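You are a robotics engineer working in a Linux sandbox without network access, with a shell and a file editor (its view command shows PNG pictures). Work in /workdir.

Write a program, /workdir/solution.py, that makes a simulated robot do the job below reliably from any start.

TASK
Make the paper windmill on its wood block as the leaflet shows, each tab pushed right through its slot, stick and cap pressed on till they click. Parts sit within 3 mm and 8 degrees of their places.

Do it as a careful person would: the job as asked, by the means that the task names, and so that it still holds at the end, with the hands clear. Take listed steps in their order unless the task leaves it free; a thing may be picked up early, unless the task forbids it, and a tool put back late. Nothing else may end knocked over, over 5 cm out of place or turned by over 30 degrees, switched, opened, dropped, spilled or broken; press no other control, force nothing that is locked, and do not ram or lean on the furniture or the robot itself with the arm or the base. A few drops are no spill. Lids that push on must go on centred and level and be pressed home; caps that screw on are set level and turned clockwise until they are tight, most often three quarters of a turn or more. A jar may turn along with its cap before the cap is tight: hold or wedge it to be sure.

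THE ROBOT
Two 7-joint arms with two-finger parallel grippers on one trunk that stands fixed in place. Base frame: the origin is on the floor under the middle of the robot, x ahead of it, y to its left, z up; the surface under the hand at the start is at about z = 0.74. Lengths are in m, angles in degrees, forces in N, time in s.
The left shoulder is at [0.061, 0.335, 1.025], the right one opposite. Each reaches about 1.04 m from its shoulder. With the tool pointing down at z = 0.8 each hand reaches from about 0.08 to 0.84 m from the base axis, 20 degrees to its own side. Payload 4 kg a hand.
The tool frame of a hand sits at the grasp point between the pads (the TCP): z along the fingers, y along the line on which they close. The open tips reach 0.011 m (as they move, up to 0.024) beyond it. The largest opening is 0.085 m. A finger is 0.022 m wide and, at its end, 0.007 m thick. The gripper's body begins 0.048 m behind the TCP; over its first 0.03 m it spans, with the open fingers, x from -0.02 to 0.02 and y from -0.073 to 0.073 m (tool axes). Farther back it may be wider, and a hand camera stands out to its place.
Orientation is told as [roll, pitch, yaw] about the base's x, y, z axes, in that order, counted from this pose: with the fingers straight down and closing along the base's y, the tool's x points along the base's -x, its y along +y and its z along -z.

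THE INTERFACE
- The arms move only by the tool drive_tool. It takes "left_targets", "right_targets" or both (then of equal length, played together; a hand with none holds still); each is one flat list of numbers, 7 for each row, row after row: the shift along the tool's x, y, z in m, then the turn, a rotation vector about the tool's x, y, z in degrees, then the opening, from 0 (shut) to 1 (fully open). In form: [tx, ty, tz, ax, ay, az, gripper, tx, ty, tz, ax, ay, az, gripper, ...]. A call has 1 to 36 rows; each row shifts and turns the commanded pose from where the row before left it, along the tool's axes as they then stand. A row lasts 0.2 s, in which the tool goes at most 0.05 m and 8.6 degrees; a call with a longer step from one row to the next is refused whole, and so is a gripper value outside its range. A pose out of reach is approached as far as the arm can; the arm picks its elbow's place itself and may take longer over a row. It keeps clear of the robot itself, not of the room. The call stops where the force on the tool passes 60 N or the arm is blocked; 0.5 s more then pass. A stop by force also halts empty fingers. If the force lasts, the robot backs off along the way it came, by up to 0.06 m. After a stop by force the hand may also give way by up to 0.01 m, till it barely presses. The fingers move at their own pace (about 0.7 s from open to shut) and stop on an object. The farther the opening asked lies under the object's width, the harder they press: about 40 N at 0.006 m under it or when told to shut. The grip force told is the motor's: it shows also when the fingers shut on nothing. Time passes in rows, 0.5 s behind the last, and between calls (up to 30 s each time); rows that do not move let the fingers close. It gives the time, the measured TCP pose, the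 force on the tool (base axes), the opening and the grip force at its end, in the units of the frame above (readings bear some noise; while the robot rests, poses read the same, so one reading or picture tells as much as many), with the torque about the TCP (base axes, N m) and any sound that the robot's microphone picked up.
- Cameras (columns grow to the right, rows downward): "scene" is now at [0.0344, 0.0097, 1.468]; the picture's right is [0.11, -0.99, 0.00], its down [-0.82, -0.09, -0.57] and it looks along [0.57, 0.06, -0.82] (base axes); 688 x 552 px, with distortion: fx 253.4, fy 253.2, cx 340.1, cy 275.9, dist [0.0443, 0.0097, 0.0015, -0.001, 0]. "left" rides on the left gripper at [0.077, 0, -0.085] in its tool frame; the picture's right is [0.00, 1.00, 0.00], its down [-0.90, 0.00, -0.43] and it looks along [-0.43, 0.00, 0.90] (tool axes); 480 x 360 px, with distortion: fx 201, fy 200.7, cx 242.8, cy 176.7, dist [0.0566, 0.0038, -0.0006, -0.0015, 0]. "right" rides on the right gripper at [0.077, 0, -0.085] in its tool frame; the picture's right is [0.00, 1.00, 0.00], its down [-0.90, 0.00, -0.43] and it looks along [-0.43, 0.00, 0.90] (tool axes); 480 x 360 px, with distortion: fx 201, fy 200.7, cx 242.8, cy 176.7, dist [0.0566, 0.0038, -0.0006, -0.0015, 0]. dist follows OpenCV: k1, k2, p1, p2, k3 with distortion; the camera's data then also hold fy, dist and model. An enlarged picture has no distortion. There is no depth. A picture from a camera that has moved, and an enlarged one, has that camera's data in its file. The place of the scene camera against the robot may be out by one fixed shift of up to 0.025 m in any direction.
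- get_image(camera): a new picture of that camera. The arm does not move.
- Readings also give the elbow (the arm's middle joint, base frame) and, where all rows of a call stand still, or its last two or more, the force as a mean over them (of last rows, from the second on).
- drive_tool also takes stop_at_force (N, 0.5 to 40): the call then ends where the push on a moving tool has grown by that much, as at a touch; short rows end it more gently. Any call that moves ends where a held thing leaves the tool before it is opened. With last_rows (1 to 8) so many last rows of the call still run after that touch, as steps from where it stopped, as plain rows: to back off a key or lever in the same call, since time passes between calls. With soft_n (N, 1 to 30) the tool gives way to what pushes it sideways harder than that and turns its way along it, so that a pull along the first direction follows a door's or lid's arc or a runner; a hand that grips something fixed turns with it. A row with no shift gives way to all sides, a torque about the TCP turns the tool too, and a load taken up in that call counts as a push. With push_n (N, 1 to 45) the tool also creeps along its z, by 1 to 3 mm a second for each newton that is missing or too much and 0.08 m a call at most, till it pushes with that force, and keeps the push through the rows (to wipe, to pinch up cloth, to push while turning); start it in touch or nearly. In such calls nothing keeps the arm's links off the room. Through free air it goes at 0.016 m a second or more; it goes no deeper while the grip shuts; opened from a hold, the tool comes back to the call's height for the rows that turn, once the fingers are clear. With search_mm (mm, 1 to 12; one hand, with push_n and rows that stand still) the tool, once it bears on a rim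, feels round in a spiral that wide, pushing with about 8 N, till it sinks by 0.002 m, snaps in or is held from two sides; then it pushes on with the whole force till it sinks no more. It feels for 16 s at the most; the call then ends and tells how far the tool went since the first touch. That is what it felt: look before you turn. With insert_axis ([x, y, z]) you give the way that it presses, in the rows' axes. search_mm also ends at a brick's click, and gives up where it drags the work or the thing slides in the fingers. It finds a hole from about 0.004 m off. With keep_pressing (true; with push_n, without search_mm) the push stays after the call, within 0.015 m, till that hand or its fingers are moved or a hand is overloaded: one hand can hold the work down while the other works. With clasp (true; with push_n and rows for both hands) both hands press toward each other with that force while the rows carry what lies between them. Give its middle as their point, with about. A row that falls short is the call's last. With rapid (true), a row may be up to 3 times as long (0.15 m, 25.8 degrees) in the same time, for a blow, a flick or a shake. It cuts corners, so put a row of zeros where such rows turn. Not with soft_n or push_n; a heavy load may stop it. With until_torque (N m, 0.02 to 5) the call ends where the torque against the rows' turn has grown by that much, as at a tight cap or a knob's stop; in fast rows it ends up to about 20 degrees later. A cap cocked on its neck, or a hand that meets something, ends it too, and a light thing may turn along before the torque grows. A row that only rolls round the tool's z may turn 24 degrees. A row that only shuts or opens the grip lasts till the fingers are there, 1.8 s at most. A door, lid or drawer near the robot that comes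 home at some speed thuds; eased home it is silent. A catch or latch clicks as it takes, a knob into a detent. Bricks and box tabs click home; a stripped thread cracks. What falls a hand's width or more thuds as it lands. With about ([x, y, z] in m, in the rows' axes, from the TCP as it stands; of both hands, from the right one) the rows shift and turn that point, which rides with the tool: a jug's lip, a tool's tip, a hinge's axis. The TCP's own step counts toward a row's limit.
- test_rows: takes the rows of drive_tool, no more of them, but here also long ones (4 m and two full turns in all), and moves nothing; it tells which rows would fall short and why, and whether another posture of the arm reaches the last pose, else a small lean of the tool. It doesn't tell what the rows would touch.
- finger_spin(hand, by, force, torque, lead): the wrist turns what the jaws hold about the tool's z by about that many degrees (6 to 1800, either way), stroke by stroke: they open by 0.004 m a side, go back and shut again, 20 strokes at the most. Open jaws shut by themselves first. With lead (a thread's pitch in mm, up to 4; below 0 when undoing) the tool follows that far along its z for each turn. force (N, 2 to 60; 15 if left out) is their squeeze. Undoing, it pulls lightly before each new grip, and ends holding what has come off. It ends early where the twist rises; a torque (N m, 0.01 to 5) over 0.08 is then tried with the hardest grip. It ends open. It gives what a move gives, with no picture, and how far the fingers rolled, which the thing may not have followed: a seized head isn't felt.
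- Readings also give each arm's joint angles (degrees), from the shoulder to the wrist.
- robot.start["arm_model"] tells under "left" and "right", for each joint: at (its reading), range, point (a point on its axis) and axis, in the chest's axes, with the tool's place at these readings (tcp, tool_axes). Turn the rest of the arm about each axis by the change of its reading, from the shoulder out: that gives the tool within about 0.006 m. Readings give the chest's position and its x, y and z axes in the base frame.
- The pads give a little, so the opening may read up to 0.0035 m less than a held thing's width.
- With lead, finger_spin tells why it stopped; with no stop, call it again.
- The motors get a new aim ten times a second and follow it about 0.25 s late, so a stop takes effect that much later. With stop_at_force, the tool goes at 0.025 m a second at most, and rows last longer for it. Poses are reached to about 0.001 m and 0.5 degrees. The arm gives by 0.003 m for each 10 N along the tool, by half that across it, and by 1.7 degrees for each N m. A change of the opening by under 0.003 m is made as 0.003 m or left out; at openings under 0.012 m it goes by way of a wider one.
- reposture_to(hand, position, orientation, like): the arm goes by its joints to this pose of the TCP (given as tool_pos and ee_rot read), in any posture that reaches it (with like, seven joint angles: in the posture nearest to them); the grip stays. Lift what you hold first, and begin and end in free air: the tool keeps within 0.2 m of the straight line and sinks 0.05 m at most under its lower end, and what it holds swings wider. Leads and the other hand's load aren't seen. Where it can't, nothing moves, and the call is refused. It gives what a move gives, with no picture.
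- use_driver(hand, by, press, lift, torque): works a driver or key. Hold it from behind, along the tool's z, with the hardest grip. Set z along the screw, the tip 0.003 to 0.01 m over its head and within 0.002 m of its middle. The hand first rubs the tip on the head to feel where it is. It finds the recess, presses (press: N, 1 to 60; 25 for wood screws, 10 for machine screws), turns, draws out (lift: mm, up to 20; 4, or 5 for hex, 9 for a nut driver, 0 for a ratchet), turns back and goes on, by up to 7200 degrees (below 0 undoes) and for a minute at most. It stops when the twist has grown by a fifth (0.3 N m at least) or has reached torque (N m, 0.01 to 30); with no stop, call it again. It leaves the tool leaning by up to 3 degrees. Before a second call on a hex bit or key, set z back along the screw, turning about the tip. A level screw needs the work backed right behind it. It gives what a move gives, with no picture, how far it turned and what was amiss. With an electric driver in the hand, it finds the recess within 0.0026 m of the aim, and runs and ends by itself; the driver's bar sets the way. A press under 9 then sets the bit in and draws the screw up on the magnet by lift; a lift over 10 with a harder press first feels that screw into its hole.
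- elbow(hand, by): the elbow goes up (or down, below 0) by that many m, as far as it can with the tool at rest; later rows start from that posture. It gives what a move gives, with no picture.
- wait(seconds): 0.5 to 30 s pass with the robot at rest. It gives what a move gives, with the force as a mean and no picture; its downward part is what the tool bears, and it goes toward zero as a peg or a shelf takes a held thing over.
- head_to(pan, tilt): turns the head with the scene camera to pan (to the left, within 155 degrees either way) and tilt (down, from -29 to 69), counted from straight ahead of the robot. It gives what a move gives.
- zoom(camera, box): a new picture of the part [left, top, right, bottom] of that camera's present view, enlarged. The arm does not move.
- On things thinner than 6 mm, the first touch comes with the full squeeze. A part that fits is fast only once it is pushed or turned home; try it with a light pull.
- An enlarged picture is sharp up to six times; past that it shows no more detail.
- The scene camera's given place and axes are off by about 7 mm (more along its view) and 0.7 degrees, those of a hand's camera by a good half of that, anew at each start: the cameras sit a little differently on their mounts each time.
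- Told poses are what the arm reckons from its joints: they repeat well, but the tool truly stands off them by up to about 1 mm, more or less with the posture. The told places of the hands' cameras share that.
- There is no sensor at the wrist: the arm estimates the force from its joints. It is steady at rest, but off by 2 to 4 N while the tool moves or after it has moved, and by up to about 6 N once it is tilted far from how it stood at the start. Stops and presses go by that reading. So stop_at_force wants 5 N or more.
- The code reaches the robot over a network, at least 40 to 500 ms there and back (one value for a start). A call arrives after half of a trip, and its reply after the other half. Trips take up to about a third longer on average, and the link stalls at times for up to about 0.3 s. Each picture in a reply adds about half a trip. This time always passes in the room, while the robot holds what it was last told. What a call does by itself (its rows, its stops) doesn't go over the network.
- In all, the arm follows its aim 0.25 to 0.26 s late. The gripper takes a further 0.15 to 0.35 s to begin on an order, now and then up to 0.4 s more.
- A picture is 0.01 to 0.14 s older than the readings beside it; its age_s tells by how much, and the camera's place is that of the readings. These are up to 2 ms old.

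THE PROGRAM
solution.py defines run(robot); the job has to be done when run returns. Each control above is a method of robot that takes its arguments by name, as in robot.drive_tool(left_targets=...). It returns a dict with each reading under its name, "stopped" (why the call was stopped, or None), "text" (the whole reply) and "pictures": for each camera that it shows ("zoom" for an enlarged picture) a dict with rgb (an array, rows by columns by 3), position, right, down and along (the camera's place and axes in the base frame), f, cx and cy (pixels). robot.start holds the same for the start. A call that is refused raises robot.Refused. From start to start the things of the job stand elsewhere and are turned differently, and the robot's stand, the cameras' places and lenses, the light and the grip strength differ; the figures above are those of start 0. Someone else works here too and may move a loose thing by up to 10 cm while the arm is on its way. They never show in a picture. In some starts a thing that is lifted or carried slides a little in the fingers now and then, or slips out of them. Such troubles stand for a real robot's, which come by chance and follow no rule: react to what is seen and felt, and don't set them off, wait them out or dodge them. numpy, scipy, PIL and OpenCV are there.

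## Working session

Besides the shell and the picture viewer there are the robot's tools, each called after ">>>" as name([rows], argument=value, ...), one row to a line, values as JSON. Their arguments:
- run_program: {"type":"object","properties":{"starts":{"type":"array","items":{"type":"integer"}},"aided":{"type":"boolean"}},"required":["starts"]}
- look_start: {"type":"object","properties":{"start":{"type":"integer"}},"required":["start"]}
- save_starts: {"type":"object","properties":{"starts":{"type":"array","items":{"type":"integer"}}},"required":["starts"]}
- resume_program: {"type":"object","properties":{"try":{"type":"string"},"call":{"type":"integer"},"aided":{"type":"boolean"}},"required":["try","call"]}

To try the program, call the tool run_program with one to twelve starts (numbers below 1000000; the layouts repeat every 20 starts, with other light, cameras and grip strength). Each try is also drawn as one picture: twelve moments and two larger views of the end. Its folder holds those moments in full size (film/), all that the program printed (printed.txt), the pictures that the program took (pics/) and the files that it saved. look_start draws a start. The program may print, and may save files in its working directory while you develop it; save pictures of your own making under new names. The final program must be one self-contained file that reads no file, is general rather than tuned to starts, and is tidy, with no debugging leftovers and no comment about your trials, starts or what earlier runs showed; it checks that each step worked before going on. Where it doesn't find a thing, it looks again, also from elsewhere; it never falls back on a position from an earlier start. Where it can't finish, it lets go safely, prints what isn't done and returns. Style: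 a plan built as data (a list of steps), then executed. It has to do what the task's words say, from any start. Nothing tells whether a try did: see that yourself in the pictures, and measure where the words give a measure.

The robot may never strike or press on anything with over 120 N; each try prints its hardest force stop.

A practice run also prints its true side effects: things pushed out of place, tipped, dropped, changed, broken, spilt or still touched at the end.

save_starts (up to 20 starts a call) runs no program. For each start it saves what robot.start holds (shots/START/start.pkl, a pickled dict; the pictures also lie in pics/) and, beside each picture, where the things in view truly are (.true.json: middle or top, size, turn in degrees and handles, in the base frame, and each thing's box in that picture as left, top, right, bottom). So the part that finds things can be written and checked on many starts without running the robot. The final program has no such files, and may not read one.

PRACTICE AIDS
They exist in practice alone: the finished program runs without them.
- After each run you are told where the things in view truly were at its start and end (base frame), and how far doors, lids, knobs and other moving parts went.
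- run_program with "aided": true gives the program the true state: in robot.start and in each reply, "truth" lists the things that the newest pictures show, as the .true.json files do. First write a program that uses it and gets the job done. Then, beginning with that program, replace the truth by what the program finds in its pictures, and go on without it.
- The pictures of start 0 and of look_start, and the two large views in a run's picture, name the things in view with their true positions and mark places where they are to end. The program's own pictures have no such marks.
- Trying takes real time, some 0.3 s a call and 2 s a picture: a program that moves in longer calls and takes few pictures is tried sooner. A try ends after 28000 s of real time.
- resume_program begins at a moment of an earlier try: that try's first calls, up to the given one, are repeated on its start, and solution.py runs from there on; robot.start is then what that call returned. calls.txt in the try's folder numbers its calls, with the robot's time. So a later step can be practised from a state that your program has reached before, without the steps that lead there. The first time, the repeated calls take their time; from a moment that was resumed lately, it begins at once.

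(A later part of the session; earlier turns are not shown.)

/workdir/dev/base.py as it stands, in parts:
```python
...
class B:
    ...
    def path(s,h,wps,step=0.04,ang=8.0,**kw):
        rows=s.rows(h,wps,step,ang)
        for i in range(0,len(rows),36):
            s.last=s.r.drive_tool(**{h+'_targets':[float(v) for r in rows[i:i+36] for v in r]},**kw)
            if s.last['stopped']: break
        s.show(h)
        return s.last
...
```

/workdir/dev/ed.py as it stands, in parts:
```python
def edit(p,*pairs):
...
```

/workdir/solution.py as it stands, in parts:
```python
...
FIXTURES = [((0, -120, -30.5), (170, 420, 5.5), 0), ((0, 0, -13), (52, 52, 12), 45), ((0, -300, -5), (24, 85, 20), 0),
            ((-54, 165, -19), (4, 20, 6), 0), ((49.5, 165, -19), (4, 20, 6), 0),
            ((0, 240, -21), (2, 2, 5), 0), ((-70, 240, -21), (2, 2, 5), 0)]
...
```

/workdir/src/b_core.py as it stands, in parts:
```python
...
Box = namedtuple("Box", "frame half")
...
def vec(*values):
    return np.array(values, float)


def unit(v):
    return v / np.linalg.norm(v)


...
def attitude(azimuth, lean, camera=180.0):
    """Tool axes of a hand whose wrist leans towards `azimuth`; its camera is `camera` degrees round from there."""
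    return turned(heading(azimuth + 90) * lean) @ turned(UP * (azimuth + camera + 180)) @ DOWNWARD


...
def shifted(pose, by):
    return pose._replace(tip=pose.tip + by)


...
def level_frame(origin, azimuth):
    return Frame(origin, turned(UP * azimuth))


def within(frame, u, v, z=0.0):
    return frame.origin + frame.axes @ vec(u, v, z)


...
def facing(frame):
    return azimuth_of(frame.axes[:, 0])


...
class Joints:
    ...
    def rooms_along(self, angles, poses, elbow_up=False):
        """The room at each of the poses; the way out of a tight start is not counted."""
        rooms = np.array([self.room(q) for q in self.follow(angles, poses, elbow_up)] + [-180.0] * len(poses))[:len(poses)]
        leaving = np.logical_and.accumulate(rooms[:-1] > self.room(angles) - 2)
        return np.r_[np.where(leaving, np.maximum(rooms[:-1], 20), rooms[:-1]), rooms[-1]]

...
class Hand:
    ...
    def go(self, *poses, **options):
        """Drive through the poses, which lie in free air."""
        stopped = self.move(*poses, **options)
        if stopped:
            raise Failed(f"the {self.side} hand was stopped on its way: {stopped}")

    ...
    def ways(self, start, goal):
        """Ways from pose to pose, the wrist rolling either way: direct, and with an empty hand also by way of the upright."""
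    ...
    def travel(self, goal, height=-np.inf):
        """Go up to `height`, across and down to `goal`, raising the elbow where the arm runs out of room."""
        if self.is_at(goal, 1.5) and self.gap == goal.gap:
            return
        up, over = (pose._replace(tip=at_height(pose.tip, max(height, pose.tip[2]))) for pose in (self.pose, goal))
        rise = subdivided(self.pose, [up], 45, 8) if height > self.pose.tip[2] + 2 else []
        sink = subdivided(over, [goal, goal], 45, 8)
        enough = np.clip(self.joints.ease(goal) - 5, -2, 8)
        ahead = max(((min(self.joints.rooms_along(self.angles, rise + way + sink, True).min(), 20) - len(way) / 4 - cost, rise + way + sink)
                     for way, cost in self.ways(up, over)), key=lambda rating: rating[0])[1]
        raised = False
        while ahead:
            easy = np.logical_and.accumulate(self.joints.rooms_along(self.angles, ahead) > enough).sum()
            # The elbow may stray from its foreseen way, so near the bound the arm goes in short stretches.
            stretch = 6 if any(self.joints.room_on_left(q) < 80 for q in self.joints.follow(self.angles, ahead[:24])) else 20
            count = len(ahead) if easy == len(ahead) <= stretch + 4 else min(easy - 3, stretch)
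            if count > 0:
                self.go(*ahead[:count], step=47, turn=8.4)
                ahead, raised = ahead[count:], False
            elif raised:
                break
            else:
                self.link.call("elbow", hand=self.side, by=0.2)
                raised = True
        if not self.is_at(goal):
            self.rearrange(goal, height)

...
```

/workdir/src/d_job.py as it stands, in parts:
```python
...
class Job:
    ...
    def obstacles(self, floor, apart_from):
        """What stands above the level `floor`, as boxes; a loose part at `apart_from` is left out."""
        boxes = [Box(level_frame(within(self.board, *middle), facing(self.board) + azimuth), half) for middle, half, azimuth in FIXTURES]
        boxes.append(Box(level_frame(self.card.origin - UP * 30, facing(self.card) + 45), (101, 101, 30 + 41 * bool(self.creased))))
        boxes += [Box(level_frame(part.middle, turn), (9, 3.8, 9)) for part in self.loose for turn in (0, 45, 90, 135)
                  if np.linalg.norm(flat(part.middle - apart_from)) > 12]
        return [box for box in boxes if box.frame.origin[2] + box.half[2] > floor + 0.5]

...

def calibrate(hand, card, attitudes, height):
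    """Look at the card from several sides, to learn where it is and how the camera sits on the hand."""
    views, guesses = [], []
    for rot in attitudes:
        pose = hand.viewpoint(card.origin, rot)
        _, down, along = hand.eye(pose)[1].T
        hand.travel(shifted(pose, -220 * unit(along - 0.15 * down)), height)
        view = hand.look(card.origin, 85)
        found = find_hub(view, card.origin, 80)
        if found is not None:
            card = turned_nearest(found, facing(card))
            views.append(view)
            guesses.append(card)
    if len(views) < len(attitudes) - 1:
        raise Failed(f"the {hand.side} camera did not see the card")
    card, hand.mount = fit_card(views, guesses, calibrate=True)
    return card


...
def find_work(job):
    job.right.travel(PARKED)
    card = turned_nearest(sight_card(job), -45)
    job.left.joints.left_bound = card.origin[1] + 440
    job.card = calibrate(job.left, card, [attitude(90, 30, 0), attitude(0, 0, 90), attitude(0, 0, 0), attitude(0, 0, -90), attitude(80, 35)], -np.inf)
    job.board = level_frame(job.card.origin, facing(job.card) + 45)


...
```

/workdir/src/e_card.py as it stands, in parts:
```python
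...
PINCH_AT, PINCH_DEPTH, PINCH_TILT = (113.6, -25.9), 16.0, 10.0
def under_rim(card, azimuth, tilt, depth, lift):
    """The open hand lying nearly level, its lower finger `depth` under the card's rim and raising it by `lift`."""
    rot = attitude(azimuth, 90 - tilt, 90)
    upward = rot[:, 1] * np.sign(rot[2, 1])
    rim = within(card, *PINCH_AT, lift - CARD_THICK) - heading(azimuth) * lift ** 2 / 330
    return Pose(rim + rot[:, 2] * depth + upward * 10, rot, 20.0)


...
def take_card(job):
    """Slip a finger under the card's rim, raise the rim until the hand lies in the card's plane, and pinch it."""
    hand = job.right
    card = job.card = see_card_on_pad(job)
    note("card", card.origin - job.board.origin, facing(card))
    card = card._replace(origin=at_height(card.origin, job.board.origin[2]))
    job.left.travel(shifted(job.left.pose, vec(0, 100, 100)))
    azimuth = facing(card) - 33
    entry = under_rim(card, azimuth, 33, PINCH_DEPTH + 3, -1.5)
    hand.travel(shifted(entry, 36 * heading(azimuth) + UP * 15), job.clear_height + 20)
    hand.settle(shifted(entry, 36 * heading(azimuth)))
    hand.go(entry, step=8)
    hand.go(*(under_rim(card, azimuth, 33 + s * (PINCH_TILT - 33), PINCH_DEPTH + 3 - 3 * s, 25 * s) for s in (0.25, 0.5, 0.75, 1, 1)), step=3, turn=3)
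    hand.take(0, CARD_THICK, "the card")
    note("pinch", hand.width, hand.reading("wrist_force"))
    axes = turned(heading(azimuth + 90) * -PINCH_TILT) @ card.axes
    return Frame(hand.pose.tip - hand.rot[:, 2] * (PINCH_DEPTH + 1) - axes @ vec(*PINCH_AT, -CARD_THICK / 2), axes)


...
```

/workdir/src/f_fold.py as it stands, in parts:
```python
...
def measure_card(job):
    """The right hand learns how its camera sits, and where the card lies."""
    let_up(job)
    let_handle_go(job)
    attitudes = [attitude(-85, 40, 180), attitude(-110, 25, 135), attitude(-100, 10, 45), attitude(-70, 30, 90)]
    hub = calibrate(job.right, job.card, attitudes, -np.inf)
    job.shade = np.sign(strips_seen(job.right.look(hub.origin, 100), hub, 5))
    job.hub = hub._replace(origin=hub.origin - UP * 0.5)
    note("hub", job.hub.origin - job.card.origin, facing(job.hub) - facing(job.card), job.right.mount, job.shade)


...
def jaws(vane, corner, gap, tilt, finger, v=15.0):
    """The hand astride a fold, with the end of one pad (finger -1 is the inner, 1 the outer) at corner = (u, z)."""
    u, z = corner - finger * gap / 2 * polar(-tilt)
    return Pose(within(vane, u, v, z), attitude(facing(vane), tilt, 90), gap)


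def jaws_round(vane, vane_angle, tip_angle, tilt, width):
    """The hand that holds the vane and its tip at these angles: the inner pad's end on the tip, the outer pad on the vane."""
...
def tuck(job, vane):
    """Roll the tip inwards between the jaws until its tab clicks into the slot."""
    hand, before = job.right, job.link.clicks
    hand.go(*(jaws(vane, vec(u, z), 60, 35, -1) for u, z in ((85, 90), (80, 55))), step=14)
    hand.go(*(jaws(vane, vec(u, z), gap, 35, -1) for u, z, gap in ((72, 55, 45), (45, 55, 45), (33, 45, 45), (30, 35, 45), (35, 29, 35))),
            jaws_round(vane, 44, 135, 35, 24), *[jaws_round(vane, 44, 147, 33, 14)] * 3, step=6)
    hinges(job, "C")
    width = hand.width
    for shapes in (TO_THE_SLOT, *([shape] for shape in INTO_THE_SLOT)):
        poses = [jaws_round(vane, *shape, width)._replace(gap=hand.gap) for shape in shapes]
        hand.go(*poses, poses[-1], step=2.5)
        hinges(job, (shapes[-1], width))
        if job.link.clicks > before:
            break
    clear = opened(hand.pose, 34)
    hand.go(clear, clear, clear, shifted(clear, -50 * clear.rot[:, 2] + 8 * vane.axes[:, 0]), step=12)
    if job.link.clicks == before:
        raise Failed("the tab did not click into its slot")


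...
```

```bash
cd /workdir && cat > /tmp/e.py <<'EOF'
import sys; sys.path.insert(0,'dev')
from ed import edit
edit('src/d_job.py',
('''    job.card = calibrate(job.left, card, [attitude(90, 30, 0), attitude(0, 0, 90), attitude(0, 0, 0), attitude(0, 0, -90), attitude(80, 35)], -np.inf)
''','''    attitudes = [attitude(90, 30, 0), attitude(0, 0, 90), attitude(0, 0, 0), attitude(0, 0, -90), attitude(80, 35)]
    job.card = calibrate(job.left, card, attitudes)
'''),
('def calibrate(hand, card, attitudes, height):','def calibrate(hand, card, attitudes):'),
('''        hand.travel(shifted(pose, -220 * unit(along - 0.15 * down)), height)
''','''        hand.travel(shifted(pose, -220 * unit(along - 0.15 * down)))
'''),
('''        boxes = [Box(level_frame(within(self.board, *middle), facing(self.board) + azimuth), half) for middle, half, azimuth in FIXTURES]
''','''        boxes = [Box(level_frame(within(self.board, *middle), facing(self.board) + azimuth), half)
                 for middle, half, azimuth in FIXTURES]
'''))
edit('src/f_fold.py',
('calibrate(job.right, job.card, attitudes, -np.inf)','calibrate(job.right, job.card, attitudes)'),
('''    hand.go(*(jaws(vane, vec(u, z), gap, 35, -1) for u, z, gap in ((72, 55, 45), (45, 55, 45), (33, 45, 45), (30, 35, 45), (35, 29, 35))),
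            jaws_round(vane, 44, 135, 35, 24), *[jaws_round(vane, 44, 147, 33, 14)] * 3, step=6)
''','''    hand.go(*(jaws(vane, vec(u, z), 45, 35, -1) for u, z in ((72, 55), (45, 55), (33, 45), (30, 35))),
            jaws(vane, vec(35, 29), 35, 35, -1), jaws_round(vane, 44, 135, 35, 24), *[jaws_round(vane, 44, 147, 33, 14)] * 3, step=6)
'''))
edit('src/e_card.py',
('''    hand.go(*(under_rim(card, azimuth, 33 + s * (PINCH_TILT - 33), PINCH_DEPTH + 3 - 3 * s, 25 * s) for s in (0.25, 0.5, 0.75, 1, 1)), step=3, turn=3)
''','''    hand.go(*(under_rim(card, azimuth, 33 + s * (PINCH_TILT - 33), PINCH_DEPTH + 3 - 3 * s, 25 * s)
              for s in (0.25, 0.5, 0.75, 1, 1)), step=3, turn=3)
'''))
edit('src/b_core.py',
('''        ahead = max(((min(self.joints.rooms_along(self.angles, rise + way + sink, True).min(), 20) - len(way) / 4 - cost, rise + way + sink)
                     for way, cost in self.ways(up, over)), key=lambda rating: rating[0])[1]
        raised = False
''','''        rated = [(min(self.joints.rooms_along(self.angles, rise + way + sink, True).min(), 20) - len(way) / 4 - cost, way)
                 for way, cost in self.ways(up, over)]
        ahead, raised = rise + max(rated, key=lambda rating: rating[0])[1] + sink, False
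'''))
EOF
python3 /tmp/e.py && grep -n "calibrate(" src/*.py && dev/final.sh && cp solution.py /tmp/sol_061.py
```

```text
src/d_job.py:67:def calibrate(hand, card, attitudes):
src/d_job.py:105:    job.card = calibrate(job.left, card, attitudes)
src/f_fold.py:61:    hub = calibrate(job.right, job.card, attitudes)
unused top: ['run']
attrs never read set()
1792 solution.py
```

>>> run_program(starts=[111,112,114,115,116,117,118,119,120,121,122,123])

```text
start 111: the program ran to its end; ended at 641 s after 334 calls; force stops 0; side effects: none; picture: runs/061_start111/film.png
truly, at the start (base frame, m): hub bead middle [0.544, 0.408, 0.757], turned 30.0 degrees; hub bead middle [0.434, 0.366, 0.757], turned -60.0 degrees; windmill card middle [0.575, 0.165, 0.776], turned -45.0 degrees; pinned stick middle [0.577, 0.33, 0.781], turned 0.0 degrees; pin cap middle [0.669, 0.388, 0.76], turned -56.0 degrees; windmill card fourth tip middle [0.521, 0.079, 0.776], turned to -0.0 degrees (shut 149.0, open 0.0); windmill card fourth vane middle [0.561, 0.093, 0.776], turned to -0.0 degrees (shut 80.0, open 0.0); windmill card third vane middle [0.503, 0.179, 0.776], turned to -0.0 degrees (shut 80.0, open 0.0); paper windmill board middle [0.575, 0.045, 0.765], turned -90.0 degrees; windmill card third tip middle [0.489, 0.219, 0.776], turned to -0.0 degrees (shut 149.0, open 0.0); windmill card second vane middle [0.589, 0.237, 0.776], turned to -0.0 degrees (shut 80.0, open 0.0); windmill card second tip middle [0.629, 0.251, 0.776], turned to -0.0 degrees (shut 149.0, open 0.0); windmill card first tip middle [0.661, 0.111, 0.776], turned to -0.0 degrees (shut 149.0, open 0.0); windmill card first vane middle [0.647, 0.151, 0.776], turned to -0.0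 degrees (shut 80.0, open 0.0); bamboo handle middle [0.575, -0.248, 0.791], turned -90.0 degrees
truly, at the end (base frame, m): hub bead middle [0.575, -0.075, 0.813], turned 79.0 degrees; windmill card middle [0.575, -0.074, 0.806], turned -48.0 degrees; pinned stick middle [0.575, -0.137, 0.809], turned -90.0 degrees; pin cap middle [0.575, -0.075, 0.83], turned -121.0 degrees; windmill card second vane middle [0.582, -0.013, 0.823], turned to 82.6 degrees (shut 80.0, open 0.0); windmill card second tip middle [0.587, -0.033, 0.827], turned to 146.9 degrees (shut 149.0, open 0.0); windmill card third tip middle [0.535, -0.063, 0.827], turned to 146.5 degrees (shut 149.0, open 0.0); windmill card third vane middle [0.514, -0.068, 0.822], turned to 83.7 degrees (shut 80.0, open 0.0); windmill card first tip middle [0.616, -0.086, 0.827], turned to 146.9 degrees (shut 149.0, open 0.0); paper windmill board middle [0.575, 0.045, 0.765], turned -90.0 degrees; windmill card fourth tip middle [0.565, -0.115, 0.827], turned to 146.4 degrees (shut 149.0, open 0.0); windmill card first vane middle [0.636, -0.081, 0.823], turned to 82.7 degrees (shut 80.0, open 0.0); windmill card fourth vane middle [0.569, -0.135, 0.823], turned to 84.1 degrees (shut 80.0, open 0.0); bamboo handle middle [0.575, -0.248, 0.791], turned -90.0 degrees; paper windmill leaflet middle [0.942, 0.025, 0.873], turned -81.0 degrees
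truly, parts that move: windmill card fourth tip turns from 149 (shut) to 0 (open) degrees: -0 at the start, -0.6 to 154.8 on the way, 146.4 at the end; windmill card fourth vane turns from 80 (shut) to 0 (open) degrees: -0 at the start, -0 to 89.4 on the way, 84.1 at the end; windmill card third vane turns from 80 (shut) to 0 (open) degrees: -0 at the start, -0.1 to 91 on the way, 83.7 at the end; windmill card third tip turns from 149 (shut) to 0 (open) degrees: -0 at the start, -0 to 154.4 on the way, 146.5 at the end; windmill card second vane turns from 80 (shut) to 0 (open) degrees: -0 at the start, -0.1 to 90.5 on the way, 82.6 at the end; windmill card second tip turns from 149 (shut) to 0 (open) degrees: -0 at the start, -0 to 154.5 on the way, 146.9 at the end; windmill card first tip turns from 149 (shut) to 0 (open) degrees: -0 at the start, -0 to 155 on the way, 146.9 at the end; windmill card first vane turns from 80 (shut) to 0 (open) degrees: -0 at the start, -0.1 to 90.2 on the way, 82.7 at the end
The windmill is finished.

start 112: the program ran to its end; ended at 686 s after 326 calls; force stops 0; side effects: none; picture: runs/061_start112/film.png
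truly, at the start (base frame, m): hub bead middle [0.308, 0.256, 0.757], turned -107.0 degrees; hub bead middle [0.345, 0.234, 0.757], turned 33.0 degrees; windmill card middle [0.425, 0.015, 0.776], turned -45.0 degrees; pinned stick middle [0.427, 0.18, 0.781], turned 0.0 degrees; pin cap middle [0.511, 0.307, 0.76], turned -40.0 degrees; windmill card fourth tip middle [0.371, -0.071, 0.776], turned to -0.0 degrees (shut 149.0, open 0.0); windmill card fourth vane middle [0.411, -0.057, 0.776], turned to -0.0 degrees (shut 80.0, open 0.0); windmill card third vane middle [0.353, 0.029, 0.776], turned to -0.0 degrees (shut 80.0, open 0.0); windmill card third tip middle [0.339, 0.069, 0.776], turned to -0.0 degrees (shut 149.0, open 0.0); windmill card first vane middle [0.497, 0.001, 0.776], turned to -0.0 degrees (shut 80.0, open 0.0); windmill card second vane middle [0.439, 0.087, 0.776], turned to -0.0 degrees (shut 80.0, open 0.0); windmill card first tip middle [0.511, -0.039, 0.776], turned to -0.0 degrees (shut 149.0, open 0.0); paper windmill board middle [0.425, -0.105, 0.765], turned -90.0 degrees; windmill card second tip middle [0.479, 0.101, 0.776], turned to -0.0 degrees (shut 149.0, open 0.0)
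truly, at the end (base frame, m): hub bead middle [0.425, -0.225, 0.813], turned 77.0 degrees; windmill card middle [0.425, -0.225, 0.806], turned -46.0 degrees; pinned stick middle [0.425, -0.287, 0.809], turned -90.0 degrees; pin cap middle [0.425, -0.225, 0.83], turned 164.0 degrees; windmill card second vane middle [0.43, -0.164, 0.823], turned to 83.1 degrees (shut 80.0, open 0.0); windmill card second tip middle [0.435, -0.184, 0.827], turned to 146.7 degrees (shut 149.0, open 0.0); windmill card third tip middle [0.384, -0.215, 0.827], turned to 146.5 degrees (shut 149.0, open 0.0); windmill card third vane middle [0.364, -0.22, 0.822], turned to 83.6 degrees (shut 80.0, open 0.0); paper windmill board middle [0.425, -0.105, 0.765], turned -90.0 degrees; windmill card first tip middle [0.466, -0.235, 0.827], turned to 146.8 degrees (shut 149.0, open 0.0); windmill card fourth tip middle [0.415, -0.266, 0.827], turned to 146.4 degrees (shut 149.0, open 0.0); windmill card first vane middle [0.486, -0.23, 0.823], turned to 83.0 degrees (shut 80.0, open 0.0); windmill card fourth vane middle [0.42, -0.286, 0.823], turned to 84.0 degrees (shut 80.0, open 0.0); bamboo handle middle [0.425, -0.398, 0.791], turned -90.0 degrees; paper windmill leaflet middle [0.791, -0.148, 0.873], turned -71.0 degrees
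truly, parts that move: windmill card fourth tip turns from 149 (shut) to 0 (open) degrees: -0 at the start, -0.5 to 154.3 on the way, 146.4 at the end; windmill card fourth vane turns from 80 (shut) to 0 (open) degrees: -0 at the start, -0 to 94.5 on the way, 84 at the end; windmill card third vane turns from 80 (shut) to 0 (open) degrees: -0 at the start, -0.2 to 94.8 on the way, 83.6 at the end; windmill card third tip turns from 149 (shut) to 0 (open) degrees: -0 at the start, -0 to 154.6 on the way, 146.5 at the end; windmill card first vane turns from 80 (shut) to 0 (open) degrees: -0 at the start, -0 to 97.4 on the way, 83 at the end; windmill card second vane turns from 80 (shut) to 0 (open) degrees: -0 at the start, -0 to 90.7 on the way, 83.1 at the end; windmill card first tip turns from 149 (shut) to 0 (open) degrees: -0 at the start, -0 to 154.4 on the way, 146.8 at the end; windmill card second tip turns from 149 (shut) to 0 (open) degrees: -0 at the start, -0 to 154.7 on the way, 146.7 at the end
The windmill is finished.

start 114: the program ran to its end; ended at 753 s after 319 calls; force stops 0; side effects: none; picture: runs/061_start114/film.png
truly, at the start (base frame, m): hub bead middle [0.448, 0.195, 0.757], turned 137.0 degrees; hub bead middle [0.383, 0.334, 0.757], turned 121.0 degrees; windmill card middle [0.425, 0.065, 0.776], turned -45.0 degrees; pinned stick middle [0.427, 0.23, 0.781], turned 0.0 degrees; pin cap middle [0.584, 0.35, 0.76], turned -151.0 degrees; windmill card fourth tip middle [0.371, -0.021, 0.776], turned to -0.0 degrees (shut 149.0, open 0.0); windmill card fourth vane middle [0.411, -0.007, 0.776], turned to -0.0 degrees (shut 80.0, open 0.0); windmill card third vane middle [0.353, 0.079, 0.776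], turned to -0.0 degrees (shut 80.0, open 0.0); windmill card third tip middle [0.339, 0.119, 0.776], turned to -0.0 degrees (shut 149.0, open 0.0); windmill card first vane middle [0.497, 0.051, 0.776], turned to -0.0 degrees (shut 80.0, open 0.0); windmill card first tip middle [0.511, 0.011, 0.776], turned to -0.0 degrees (shut 149.0, open 0.0); paper windmill board middle [0.425, -0.055, 0.765], turned -90.0 degrees; windmill card second vane middle [0.439, 0.137, 0.776], turned to -0.0 degrees (shut 80.0, open 0.0); windmill card second tip middle [0.479, 0.152, 0.776], turned to -0.0 degrees (shut 149.0, open 0.0)
truly, at the end (base frame, m): hub bead middle [0.426, -0.175, 0.813], turned -147.0 degrees; windmill card middle [0.425, -0.174, 0.806], turned -46.0 degrees; pinned stick middle [0.425, -0.237, 0.809], turned -90.0 degrees; pin cap middle [0.426, -0.175, 0.829], turned 70.0 degrees; windmill card second vane middle [0.43, -0.113, 0.822], turned to 82.9 degrees (shut 80.0, open 0.0); windmill card second tip middle [0.435, -0.133, 0.826], turned to 146.8 degrees (shut 149.0, open 0.0); windmill card third tip middle [0.383, -0.164, 0.827], turned to 147.2 degrees (shut 149.0, open 0.0); windmill card third vane middle [0.363, -0.169, 0.823], turned to 82.0 degrees (shut 80.0, open 0.0); windmill card first tip middle [0.466, -0.185, 0.827], turned to 146.9 degrees (shut 149.0, open 0.0); paper windmill board middle [0.425, -0.055, 0.765], turned -90.0 degrees; windmill card fourth tip middle [0.415, -0.215, 0.827], turned to 146.4 degrees (shut 149.0, open 0.0); windmill card first vane middle [0.486, -0.18, 0.822], turned to 82.6 degrees (shut 80.0, open 0.0); windmill card fourth vane middle [0.42, -0.235, 0.823], turned to 83.9 degrees (shut 80.0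, open 0.0); bamboo handle middle [0.425, -0.348, 0.791], turned -90.0 degrees; paper windmill leaflet middle [0.762, -0.121, 0.873], turned -103.0 degrees
truly, parts that move: windmill card fourth tip turns from 149 (shut) to 0 (open) degrees: -0 at the start, -1.4 to 154.8 on the way, 146.4 at the end; windmill card fourth vane turns from 80 (shut) to 0 (open) degrees: -0 at the start, -0.1 to 93.9 on the way, 83.9 at the end; windmill card third vane turns from 80 (shut) to 0 (open) degrees: -0 at the start, -0.1 to 97.8 on the way, 82 at the end; windmill card third tip turns from 149 (shut) to 0 (open) degrees: -0 at the start, -0 to 155.2 on the way, 147.2 at the end; windmill card first vane turns from 80 (shut) to 0 (open) degrees: -0 at the start, -0 to 92.7 on the way, 82.6 at the end; windmill card first tip turns from 149 (shut) to 0 (open) degrees: -0 at the start, -0 to 155.2 on the way, 146.9 at the end; windmill card second vane turns from 80 (shut) to 0 (open) degrees: -0 at the start, -0 to 90.8 on the way, 82.9 at the end; windmill card second tip turns from 149 (shut) to 0 (open) degrees: -0 at the start, -0 to 155.1 on the way, 146.8 at the end
The windmill is finished.

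start 115: the program ran to its end; ended at 149 s after 79 calls; force stops 0; side effects: none; picture: runs/061_start115/film.png
truly, at the start (base frame, m): hub bead middle [0.504, 0.248, 0.757], turned -136.0 degrees; hub bead middle [0.321, 0.152, 0.757], turned -20.0 degrees; windmill card middle [0.425, 0.015, 0.776], turned -45.0 degrees; pinned stick middle [0.427, 0.18, 0.781], turned 0.0 degrees; pin cap middle [0.527, 0.299, 0.76], turned 151.0 degrees; windmill card first tip middle [0.511, -0.039, 0.776], turned to -0.0 degrees (shut 149.0, open 0.0); windmill card first vane middle [0.497, 0.001, 0.776], turned to -0.0 degrees (shut 80.0, open 0.0); windmill card fourth vane middle [0.411, -0.057, 0.776], turned to -0.0 degrees (shut 80.0, open 0.0); paper windmill leaflet middle [0.74, -0.165, 0.873], turned -85.0 degrees; paper windmill board middle [0.425, -0.105, 0.765], turned -90.0 degrees; windmill card fourth tip middle [0.371, -0.071, 0.776], turned to -0.0 degrees (shut 149.0, open 0.0); windmill card second vane middle [0.439, 0.087, 0.776], turned to -0.0 degrees (shut 80.0, open 0.0); windmill card second tip middle [0.479, 0.101, 0.776], turned to -0.0 degrees (shut 149.0, open 0.0); windmill card third vane middle [0.353, 0.029, 0.776], turned to -0.0 degrees (shut 80.0, open 0.0); windmill card third tip middle [0.339, 0.069, 0.776], turned to -0.0 degrees (shut 149.0, open 0.0); bamboo handle middle [0.425, -0.398, 0.791], turned -90.0 degrees
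truly, at the end (base frame, m): hub bead middle [0.504, 0.248, 0.757], turned -136.0 degrees; hub bead middle [0.321, 0.152, 0.757], turned -20.0 degrees; windmill card middle [0.425, 0.015, 0.776], turned -46.0 degrees; pinned stick middle [0.431, 0.115, 0.757], turned -9.0 degrees; pin cap middle [0.527, 0.299, 0.76], turned 151.0 degrees; windmill card third tip middle [0.339, 0.071, 0.776], turned to -0.0 degrees (shut 149.0, open 0.0); windmill card third vane middle [0.353, 0.03, 0.776], turned to -0.0 degrees (shut 80.0, open 0.0); windmill card second vane middle [0.44, 0.087, 0.776], turned to -0.8 degrees (shut 80.0, open 0.0); bamboo handle middle [0.425, -0.398, 0.791], turned -90.0 degrees; windmill card second tip middle [0.48, 0.101, 0.775], turned to -0.8 degrees (shut 149.0, open 0.0); windmill card fourth tip middle [0.369, -0.07, 0.776], turned to -0.0 degrees (shut 149.0, open 0.0); windmill card fourth vane middle [0.41, -0.056, 0.776], turned to -0.0 degrees (shut 80.0, open 0.0); windmill card first vane middle [0.496, 0.0, 0.776], turned to -0.0 degrees (shut 80.0, open 0.0); windmill card first tip middle [0.51, -0.04, 0.776], turned to -0.0 degrees (shut 149.0, open 0.0); paper windmill board middle [0.425, -0.105, 0.765], turned -90.0 degrees
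truly, parts that move: windmill card first tip turns from 149 (shut) to 0 (open) degrees: -0 at the start, -0 to -0 on the way, -0 at the end; windmill card first vane turns from 80 (shut) to 0 (open) degrees: -0 at the start, -0 to -0 on the way, -0 at the end; windmill card fourth vane turns from 80 (shut) to 0 (open) degrees: -0 at the start, -0 to -0 on the way, -0 at the end; windmill card fourth tip turns from 149 (shut) to 0 (open) degrees: -0 at the start, -0 to -0 on the way, -0 at the end; windmill card second vane turns from 80 (shut) to 0 (open) degrees: -0 at the start, -0.8 to -0 on the way, -0.8 at the end; windmill card second tip turns from 149 (shut) to 0 (open) degrees: -0 at the start, -0.8 to -0 on the way, -0.8 at the end; windmill card third vane turns from 80 (shut) to 0 (open) degrees: -0 at the start, -0 to -0 on the way, -0 at the end; windmill card third tip turns from 149 (shut) to 0 (open) degrees: -0 at the start, -0 to -0 on the way, -0 at the end
Trying to set the stick on the handle's pegs: the left hand was stopped on its way: stopped in row 5 (left hand): the held thing left the tool; the commanded pose is now the measured one.
Trying to set the stick on the handle's pegs: the left hand was stopped on its way: stopped in row 10 (left hand): the arm was blocked (upper arm on something outside); the commanded pose is now the measured one.
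Trying to set the stick on the handle's pegs: the fingers missed the pin.
Trying to set the stick on the handle's pegs: the left hand did not get to where it was sent.
Not done: set the stick on the handle's pegs; press the stick on; find the pin; hold the handle down; put the first bead on the pin; let the handle go; see that nothing lies on the card; put the card on the pin; feel that the handle lies in its pockets; see that the card lies on the bead; measure the card on the pin; fold vane 1 and push its tab through its slot; fold vane 2 and push its tab through its slot; fold vane 3 and push its tab through its slot; fold vane 4 and push its tab through its slot; turn the wheel to stand as on the leaflet; hold the handle down again; find the pin in the wheel; put the second bead on the pin; put the cap on the pin; press the cap on; let the handle go again; check the windmill.

start 116: the program ran to its end; ended at 678 s after 335 calls; force stops 0; side effects: none; picture: runs/061_start116/film.png
truly, at the start (base frame, m): hub bead middle [0.632, 0.124, 0.757], turned -21.0 degrees; hub bead middle [0.39, 0.177, 0.757], turned 87.0 degrees; windmill card middle [0.525, -0.035, 0.776], turned -45.0 degrees; pinned stick middle [0.527, 0.13, 0.781], turned 0.0 degrees; pin cap middle [0.659, 0.19, 0.76], turned 156.0 degrees; windmill card fourth tip middle [0.471, -0.121, 0.776], turned to -0.0 degrees (shut 149.0, open 0.0); windmill card fourth vane middle [0.511, -0.107, 0.776], turned to -0.0 degrees (shut 80.0, open 0.0); windmill card third vane middle [0.453, -0.021, 0.776], turned to -0.0 degrees (shut 80.0, open 0.0); windmill card second vane middle [0.539, 0.037, 0.776], turned to -0.0 degrees (shut 80.0, open 0.0); windmill card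 second tip middle [0.579, 0.051, 0.776], turned to -0.0 degrees (shut 149.0, open 0.0); windmill card third tip middle [0.439, 0.019, 0.776], turned to -0.0 degrees (shut 149.0, open 0.0); paper windmill board middle [0.525, -0.155, 0.765], turned -90.0 degrees; windmill card first vane middle [0.597, -0.049, 0.776], turned to -0.0 degrees (shut 80.0, open 0.0); windmill card first tip middle [0.611, -0.089, 0.776], turned to -0.0 degrees (shut 149.0, open 0.0)
truly, at the end (base frame, m): hub bead middle [0.525, -0.275, 0.813], turned 168.0 degrees; windmill card middle [0.526, -0.274, 0.806], turned -46.0 degrees; pinned stick middle [0.525, -0.337, 0.809], turned -90.0 degrees; pin cap middle [0.525, -0.275, 0.829], turned 90.0 degrees; windmill card second vane middle [0.531, -0.213, 0.823], turned to 80.8 degrees (shut 80.0, open 0.0); windmill card second tip middle [0.537, -0.232, 0.827], turned to 147.6 degrees (shut 149.0, open 0.0); windmill card third tip middle [0.485, -0.265, 0.827], turned to 146.5 degrees (shut 149.0, open 0.0); windmill card third vane middle [0.465, -0.27, 0.822], turned to 83.7 degrees (shut 80.0, open 0.0); windmill card first tip middle [0.567, -0.285, 0.827], turned to 147.0 degrees (shut 149.0, open 0.0); paper windmill board middle [0.525, -0.155, 0.765], turned -90.0 degrees; windmill card fourth tip middle [0.516, -0.316, 0.827], turned to 146.8 degrees (shut 149.0, open 0.0); windmill card first vane middle [0.587, -0.279, 0.823], turned to 82.3 degrees (shut 80.0, open 0.0); windmill card fourth vane middle [0.521, -0.336, 0.822], turned to 82.9 degrees (shut 80.0, open 0.0); bamboo handle middle [0.525, -0.448, 0.791], turned -90.0 degrees; paper windmill leaflet middle [0.862, -0.224, 0.873], turned -75.0 degrees
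truly, parts that move: windmill card fourth tip turns from 149 (shut) to 0 (open) degrees: -0 at the start, -0.6 to 154.8 on the way, 146.8 at the end; windmill card fourth vane turns from 80 (shut) to 0 (open) degrees: -0 at the start, -0.2 to 96.1 on the way, 82.9 at the end; windmill card third vane turns from 80 (shut) to 0 (open) degrees: -0 at the start, -0.1 to 98.3 on the way, 83.7 at the end; windmill card second vane turns from 80 (shut) to 0 (open) degrees: -0 at the start, -0.1 to 95.4 on the way, 80.8 at the end; windmill card second tip turns from 149 (shut) to 0 (open) degrees: -0 at the start, -0 to 154.7 on the way, 147.6 at the end; windmill card third tip turns from 149 (shut) to 0 (open) degrees: -0 at the start, -0 to 155.1 on the way, 146.5 at the end; windmill card first vane turns from 80 (shut) to 0 (open) degrees: -0 at the start, -0.1 to 91.2 on the way, 82.3 at the end; windmill card first tip turns from 149 (shut) to 0 (open) degrees: -0 at the start, -0 to 155.3 on the way, 147 at the end
Trying to put the second bead on the pin: the bead was not found.
The windmill is finished.

start 117: the program ran to its end; ended at 646 s after 311 calls; force stops 0; side effects: none; picture: runs/061_start117/film.png
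truly, at the start (base frame, m): hub bead middle [0.444, 0.319, 0.757], turned 93.0 degrees; hub bead middle [0.389, 0.257, 0.757], turned -50.0 degrees; windmill card middle [0.525, 0.115, 0.776], turned -45.0 degrees; pinned stick middle [0.527, 0.28, 0.781], turned 0.0 degrees; pin cap middle [0.632, 0.329, 0.76], turned -116.0 degrees; windmill card fourth tip middle [0.471, 0.029, 0.776], turned to -0.0 degrees (shut 149.0, open 0.0); windmill card fourth vane middle [0.511, 0.043, 0.776], turned to -0.0 degrees (shut 80.0, open 0.0); windmill card third vane middle [0.453, 0.129, 0.776], turned to -0.0 degrees (shut 80.0, open 0.0); paper windmill board middle [0.525, -0.005, 0.765], turned -90.0 degrees; windmill card third tip middle [0.439, 0.169, 0.776], turned to -0.0 degrees (shut 149.0, open 0.0); windmill card first tip middle [0.611, 0.061, 0.776], turned to -0.0 degrees (shut 149.0, open 0.0); windmill card first vane middle [0.597, 0.101, 0.776], turned to -0.0 degrees (shut 80.0, open 0.0); windmill card second vane middle [0.539, 0.187, 0.776], turned to -0.0 degrees (shut 80.0, open 0.0); windmill card second tip middle [0.579, 0.201, 0.776], turned to -0.0 degrees (shut 149.0, open 0.0); bamboo handle middle [0.525, -0.298, 0.791], turned -90.0 degrees
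truly, at the end (base frame, m): hub bead middle [0.525, -0.124, 0.813], turned -101.0 degrees; windmill card middle [0.524, -0.124, 0.806], turned -45.0 degrees; pinned stick middle [0.525, -0.187, 0.809], turned -90.0 degrees; pin cap middle [0.525, -0.125, 0.83], turned 178.0 degrees; windmill card second vane middle [0.528, -0.063, 0.822], turned to 83.2 degrees (shut 80.0, open 0.0); windmill card second tip middle [0.534, -0.083, 0.827], turned to 146.7 degrees (shut 149.0, open 0.0); windmill card third tip middle [0.483, -0.115, 0.827], turned to 146.5 degrees (shut 149.0, open 0.0); windmill card third vane middle [0.463, -0.12, 0.823], turned to 83.7 degrees (shut 80.0, open 0.0); windmill card first tip middle [0.566, -0.134, 0.827], turned to 147.0 degrees (shut 149.0, open 0.0); paper windmill board middle [0.525, -0.005, 0.765], turned -90.0 degrees; windmill card fourth tip middle [0.515, -0.165, 0.827], turned to 146.6 degrees (shut 149.0, open 0.0); windmill card first vane middle [0.586, -0.128, 0.823], turned to 82.3 degrees (shut 80.0, open 0.0); windmill card fourth vane middle [0.521, -0.185, 0.823], turned to 83.6 degrees (shut 80.0, open 0.0); bamboo handle middle [0.525, -0.298, 0.791], turned -90.0 degrees; paper windmill leaflet middle [0.907, -0.08, 0.873], turned -73.0 degrees
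truly, parts that move: windmill card fourth tip turns from 149 (shut) to 0 (open) degrees: -0 at the start, -0.8 to 153.9 on the way, 146.6 at the end; windmill card fourth vane turns from 80 (shut) to 0 (open) degrees: -0 at the start, -0 to 90.4 on the way, 83.6 at the end; windmill card third vane turns from 80 (shut) to 0 (open) degrees: -0 at the start, -0.1 to 95.7 on the way, 83.7 at the end; windmill card third tip turns from 149 (shut) to 0 (open) degrees: -0 at the start, -0 to 154.3 on the way, 146.5 at the end; windmill card first tip turns from 149 (shut) to 0 (open) degrees: -0 at the start, -0 to 154.9 on the way, 147 at the end; windmill card first vane turns from 80 (shut) to 0 (open) degrees: -0 at the start, -0 to 93.4 on the way, 82.3 at the end; windmill card second vane turns from 80 (shut) to 0 (open) degrees: -0 at the start, -0 to 93.1 on the way, 83.2 at the end; windmill card second tip turns from 149 (shut) to 0 (open) degrees: -0 at the start, -0 to 154.5 on the way, 146.7 at the end
The windmill is finished.

start 118: the program ran to its end; ended at 732 s after 322 calls; force stops 0; side effects: none; picture: runs/061_start118/film.png
truly, at the start (base frame, m): hub bead middle [0.422, 0.221, 0.757], turned -46.0 degrees; hub bead middle [0.485, 0.312, 0.757], turned -107.0 degrees; windmill card middle [0.475, 0.015, 0.776], turned -45.0 degrees; pinned stick middle [0.477, 0.18, 0.781], turned 0.0 degrees; pin cap middle [0.595, 0.215, 0.76], turned 158.0 degrees; windmill card first tip middle [0.561, -0.039, 0.776], turned to -0.0 degrees (shut 149.0, open 0.0); windmill card fourth vane middle [0.461, -0.057, 0.776], turned to -0.0 degrees (shut 80.0, open 0.0); windmill card first vane middle [0.547, 0.001, 0.776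], turned to -0.0 degrees (shut 80.0, open 0.0); windmill card fourth tip middle [0.421, -0.071, 0.776], turned to -0.0 degrees (shut 149.0, open 0.0); paper windmill board middle [0.475, -0.105, 0.765], turned -90.0 degrees; windmill card third vane middle [0.403, 0.029, 0.776], turned to -0.0 degrees (shut 80.0, open 0.0); windmill card second vane middle [0.489, 0.087, 0.776], turned to -0.0 degrees (shut 80.0, open 0.0); windmill card second tip middle [0.529, 0.101, 0.776], turned to -0.0 degrees (shut 149.0, open 0.0); windmill card third tip middle [0.389, 0.069, 0.776], turned to -0.0 degrees (shut 149.0, open 0.0); paper windmill leaflet middle [0.801, -0.123, 0.873], turned -83.0 degrees; bamboo handle middle [0.475, -0.398, 0.791], turned -90.0 degrees
truly, at the end (base frame, m): hub bead middle [0.475, -0.225, 0.813], turned 98.0 degrees; windmill card middle [0.476, -0.225, 0.806], turned -48.0 degrees; pinned stick middle [0.476, -0.287, 0.809], turned -90.0 degrees; pin cap middle [0.476, -0.225, 0.829], turned 49.0 degrees; windmill card second vane middle [0.483, -0.164, 0.823], turned to 83.1 degrees (shut 80.0, open 0.0); windmill card second tip middle [0.487, -0.184, 0.827], turned to 146.7 degrees (shut 149.0, open 0.0); windmill card third tip middle [0.435, -0.213, 0.827], turned to 147.1 degrees (shut 149.0, open 0.0); windmill card third vane middle [0.415, -0.218, 0.822], turned to 82.1 degrees (shut 80.0, open 0.0); paper windmill board middle [0.475, -0.105, 0.765], turned -90.0 degrees; windmill card first tip middle [0.517, -0.236, 0.827], turned to 146.9 degrees (shut 149.0, open 0.0); windmill card fourth tip middle [0.465, -0.266, 0.827], turned to 146.8 degrees (shut 149.0, open 0.0); windmill card first vane middle [0.537, -0.232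, 0.823], turned to 82.7 degrees (shut 80.0, open 0.0); windmill card fourth vane middle [0.469, -0.286, 0.822], turned to 83.0 degrees (shut 80.0, open 0.0); bamboo handle middle [0.475, -0.398, 0.791], turned -90.0 degrees; paper windmill leaflet middle [0.801, -0.123, 0.873], turned -83.0 degrees
truly, parts that move: windmill card first tip turns from 149 (shut) to 0 (open) degrees: -0 at the start, -0 to 154.6 on the way, 146.9 at the end; windmill card fourth vane turns from 80 (shut) to 0 (open) degrees: -0 at the start, -0 to 98 on the way, 83 at the end; windmill card first vane turns from 80 (shut) to 0 (open) degrees: -0 at the start, -0.1 to 93.4 on the way, 82.7 at the end; windmill card fourth tip turns from 149 (shut) to 0 (open) degrees: -0 at the start, -1.5 to 154.6 on the way, 146.8 at the end; windmill card third vane turns from 80 (shut) to 0 (open) degrees: -0 at the start, -0.1 to 99.5 on the way, 82.1 at the end; windmill card second vane turns from 80 (shut) to 0 (open) degrees: -0 at the start, -0.1 to 95.3 on the way, 83.1 at the end; windmill card second tip turns from 149 (shut) to 0 (open) degrees: -0 at the start, -0 to 154 on the way, 146.7 at the end; windmill card third tip turns from 149 (shut) to 0 (open) degrees: -0 at the start, -0 to 154.2 on the way, 147.1 at the end
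The windmill is finished.

start 119: the program ran to its end; ended at 596 s after 313 calls; force stops 0; side effects: none; picture: runs/061_start119/film.png
truly, at the start (base frame, m): hub bead middle [0.614, 0.177, 0.757], turned 45.0 degrees; hub bead middle [0.613, 0.354, 0.757], turned -97.0 degrees; windmill card middle [0.475, 0.065, 0.776], turned -45.0 degrees; pinned stick middle [0.477, 0.23, 0.781], turned 0.0 degrees; pin cap middle [0.598, 0.292, 0.76], turned 45.0 degrees; windmill card fourth tip middle [0.421, -0.021, 0.776], turned to -0.0 degrees (shut 149.0, open 0.0); windmill card fourth vane middle [0.461, -0.007, 0.776], turned to -0.0 degrees (shut 80.0, open 0.0); windmill card third vane middle [0.403, 0.079, 0.776], turned to -0.0 degrees (shut 80.0, open 0.0); windmill card third tip middle [0.389, 0.119, 0.776], turned to -0.0 degrees (shut 149.0, open 0.0); paper windmill board middle [0.475, -0.055, 0.765], turned -90.0 degrees; windmill card first vane middle [0.547, 0.051, 0.776], turned to -0.0 degrees (shut 80.0, open 0.0); windmill card first tip middle [0.561, 0.011, 0.776], turned to -0.0 degrees (shut 149.0, open 0.0); windmill card second vane middle [0.489, 0.137, 0.776], turned to -0.0 degrees (shut 80.0, open 0.0); windmill card second tip middle [0.529, 0.151, 0.776], turned to -0.0 degrees (shut 149.0, open 0.0); bamboo handle middle [0.475, -0.348, 0.791], turned -90.0 degrees
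truly, at the end (base frame, m): hub bead middle [0.475, -0.175, 0.813], turned 121.0 degrees; windmill card middle [0.475, -0.175, 0.806], turned -48.0 degrees; pinned stick middle [0.475, -0.237, 0.809], turned -90.0 degrees; pin cap middle [0.475, -0.174, 0.83], turned -80.0 degrees; windmill card second vane middle [0.481, -0.113, 0.822], turned to 83.4 degrees (shut 80.0, open 0.0); windmill card second tip middle [0.486, -0.134, 0.826], turned to 146.6 degrees (shut 149.0, open 0.0); windmill card third tip middle [0.434, -0.164, 0.827], turned to 146.4 degrees (shut 149.0, open 0.0); windmill card third vane middle [0.414, -0.168, 0.823], turned to 83.9 degrees (shut 80.0, open 0.0); paper windmill board middle [0.475, -0.055, 0.765], turned -90.0 degrees; windmill card first tip middle [0.516, -0.185, 0.827], turned to 146.7 degrees (shut 149.0, open 0.0); windmill card fourth tip middle [0.464, -0.215, 0.827], turned to 146.7 degrees (shut 149.0, open 0.0); windmill card first vane middle [0.536, -0.181, 0.822], turned to 83.2 degrees (shut 80.0, open 0.0); windmill card fourth vane middle [0.468, -0.236, 0.823], turned to 83.3 degrees (shut 80.0, open 0.0); bamboo handle middle [0.475, -0.348, 0.791], turned -90.0 degrees; paper windmill leaflet middle [0.853, -0.152, 0.873], turned -96.0 degrees
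truly, parts that move: windmill card fourth tip turns from 149 (shut) to 0 (open) degrees: -0 at the start, -1.3 to 154.1 on the way, 146.7 at the end; windmill card fourth vane turns from 80 (shut) to 0 (open) degrees: -0 at the start, -0.1 to 97.3 on the way, 83.3 at the end; windmill card third vane turns from 80 (shut) to 0 (open) degrees: -0 at the start, -0.1 to 98.8 on the way, 83.9 at the end; windmill card third tip turns from 149 (shut) to 0 (open) degrees: -0 at the start, -0 to 154 on the way, 146.4 at the end; windmill card first vane turns from 80 (shut) to 0 (open) degrees: -0 at the start, -0.1 to 97.5 on the way, 83.2 at the end; windmill card first tip turns from 149 (shut) to 0 (open) degrees: -0 at the start, -0 to 154.9 on the way, 146.7 at the end; windmill card second vane turns from 80 (shut) to 0 (open) degrees: -0 at the start, -0.1 to 94.8 on the way, 83.4 at the end; windmill card second tip turns from 149 (shut) to 0 (open) degrees: -0 at the start, -0 to 154.4 on the way, 146.6 at the end
The windmill is finished.

start 120: the program ran to its end; ended at 740 s after 343 calls; force stops 0; side effects: none; picture: runs/061_start120/film.png
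truly, at the start (base frame, m): hub bead middle [0.427, 0.305, 0.757], turned -91.0 degrees; hub bead middle [0.496, 0.381, 0.757], turned -14.0 degrees; windmill card middle [0.525, 0.165, 0.776], turned -45.0 degrees; pinned stick middle [0.527, 0.33, 0.781], turned 0.0 degrees; pin cap middle [0.691, 0.388, 0.76], turned 146.0 degrees; windmill card fourth tip middle [0.471, 0.079, 0.776], turned to -0.0 degrees (shut 149.0, open 0.0); windmill card second vane middle [0.539, 0.237, 0.776], turned to -0.0 degrees (shut 80.0, open 0.0); windmill card second tip middle [0.579, 0.251, 0.776], turned to -0.0 degrees (shut 149.0, open 0.0); windmill card third tip middle [0.439, 0.219, 0.776], turned to -0.0 degrees (shut 149.0, open 0.0); windmill card fourth vane middle [0.511, 0.093, 0.776], turned to -0.0 degrees (shut 80.0, open 0.0); windmill card third vane middle [0.453, 0.179, 0.776], turned to -0.0 degrees (shut 80.0, open 0.0); paper windmill board middle [0.525, 0.045, 0.765], turned -90.0 degrees; windmill card first vane middle [0.597, 0.151, 0.776], turned to -0.0 degrees (shut 80.0, open 0.0); windmill card first tip middle [0.611, 0.111, 0.776], turned to -0.0 degrees (shut 149.0, open 0.0); bamboo handle middle [0.525, -0.248, 0.791], turned -90.0 degrees
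truly, at the end (base frame, m): hub bead middle [0.524, -0.075, 0.813], turned 123.0 degrees; windmill card middle [0.525, -0.075, 0.806], turned -45.0 degrees; pinned stick middle [0.525, -0.137, 0.809], turned -90.0 degrees; pin cap middle [0.525, -0.075, 0.829], turned 87.0 degrees; windmill card second vane middle [0.529, -0.014, 0.823], turned to 82.9 degrees (shut 80.0, open 0.0); windmill card second tip middle [0.534, -0.034, 0.827], turned to 146.8 degrees (shut 149.0, open 0.0); windmill card third tip middle [0.483, -0.066, 0.827], turned to 146.6 degrees (shut 149.0, open 0.0); windmill card third vane middle [0.463, -0.071, 0.822], turned to 83.4 degrees (shut 80.0, open 0.0); windmill card first tip middle [0.566, -0.085, 0.827], turned to 147.0 degrees (shut 149.0, open 0.0); paper windmill board middle [0.525, 0.045, 0.765], turned -90.0 degrees; windmill card fourth tip middle [0.515, -0.117, 0.827], turned to 147.3 degrees (shut 149.0, open 0.0); windmill card first vane middle [0.586, -0.079, 0.823], turned to 82.4 degrees (shut 80.0, open 0.0); windmill card fourth vane middle [0.52, -0.137, 0.822], turned to 81.6 degrees (shut 80.0, open 0.0); bamboo handle middle [0.525, -0.248, 0.791], turned -90.0 degrees; paper windmill leaflet middle [0.889, -0.054, 0.873], turned -104.0 degrees
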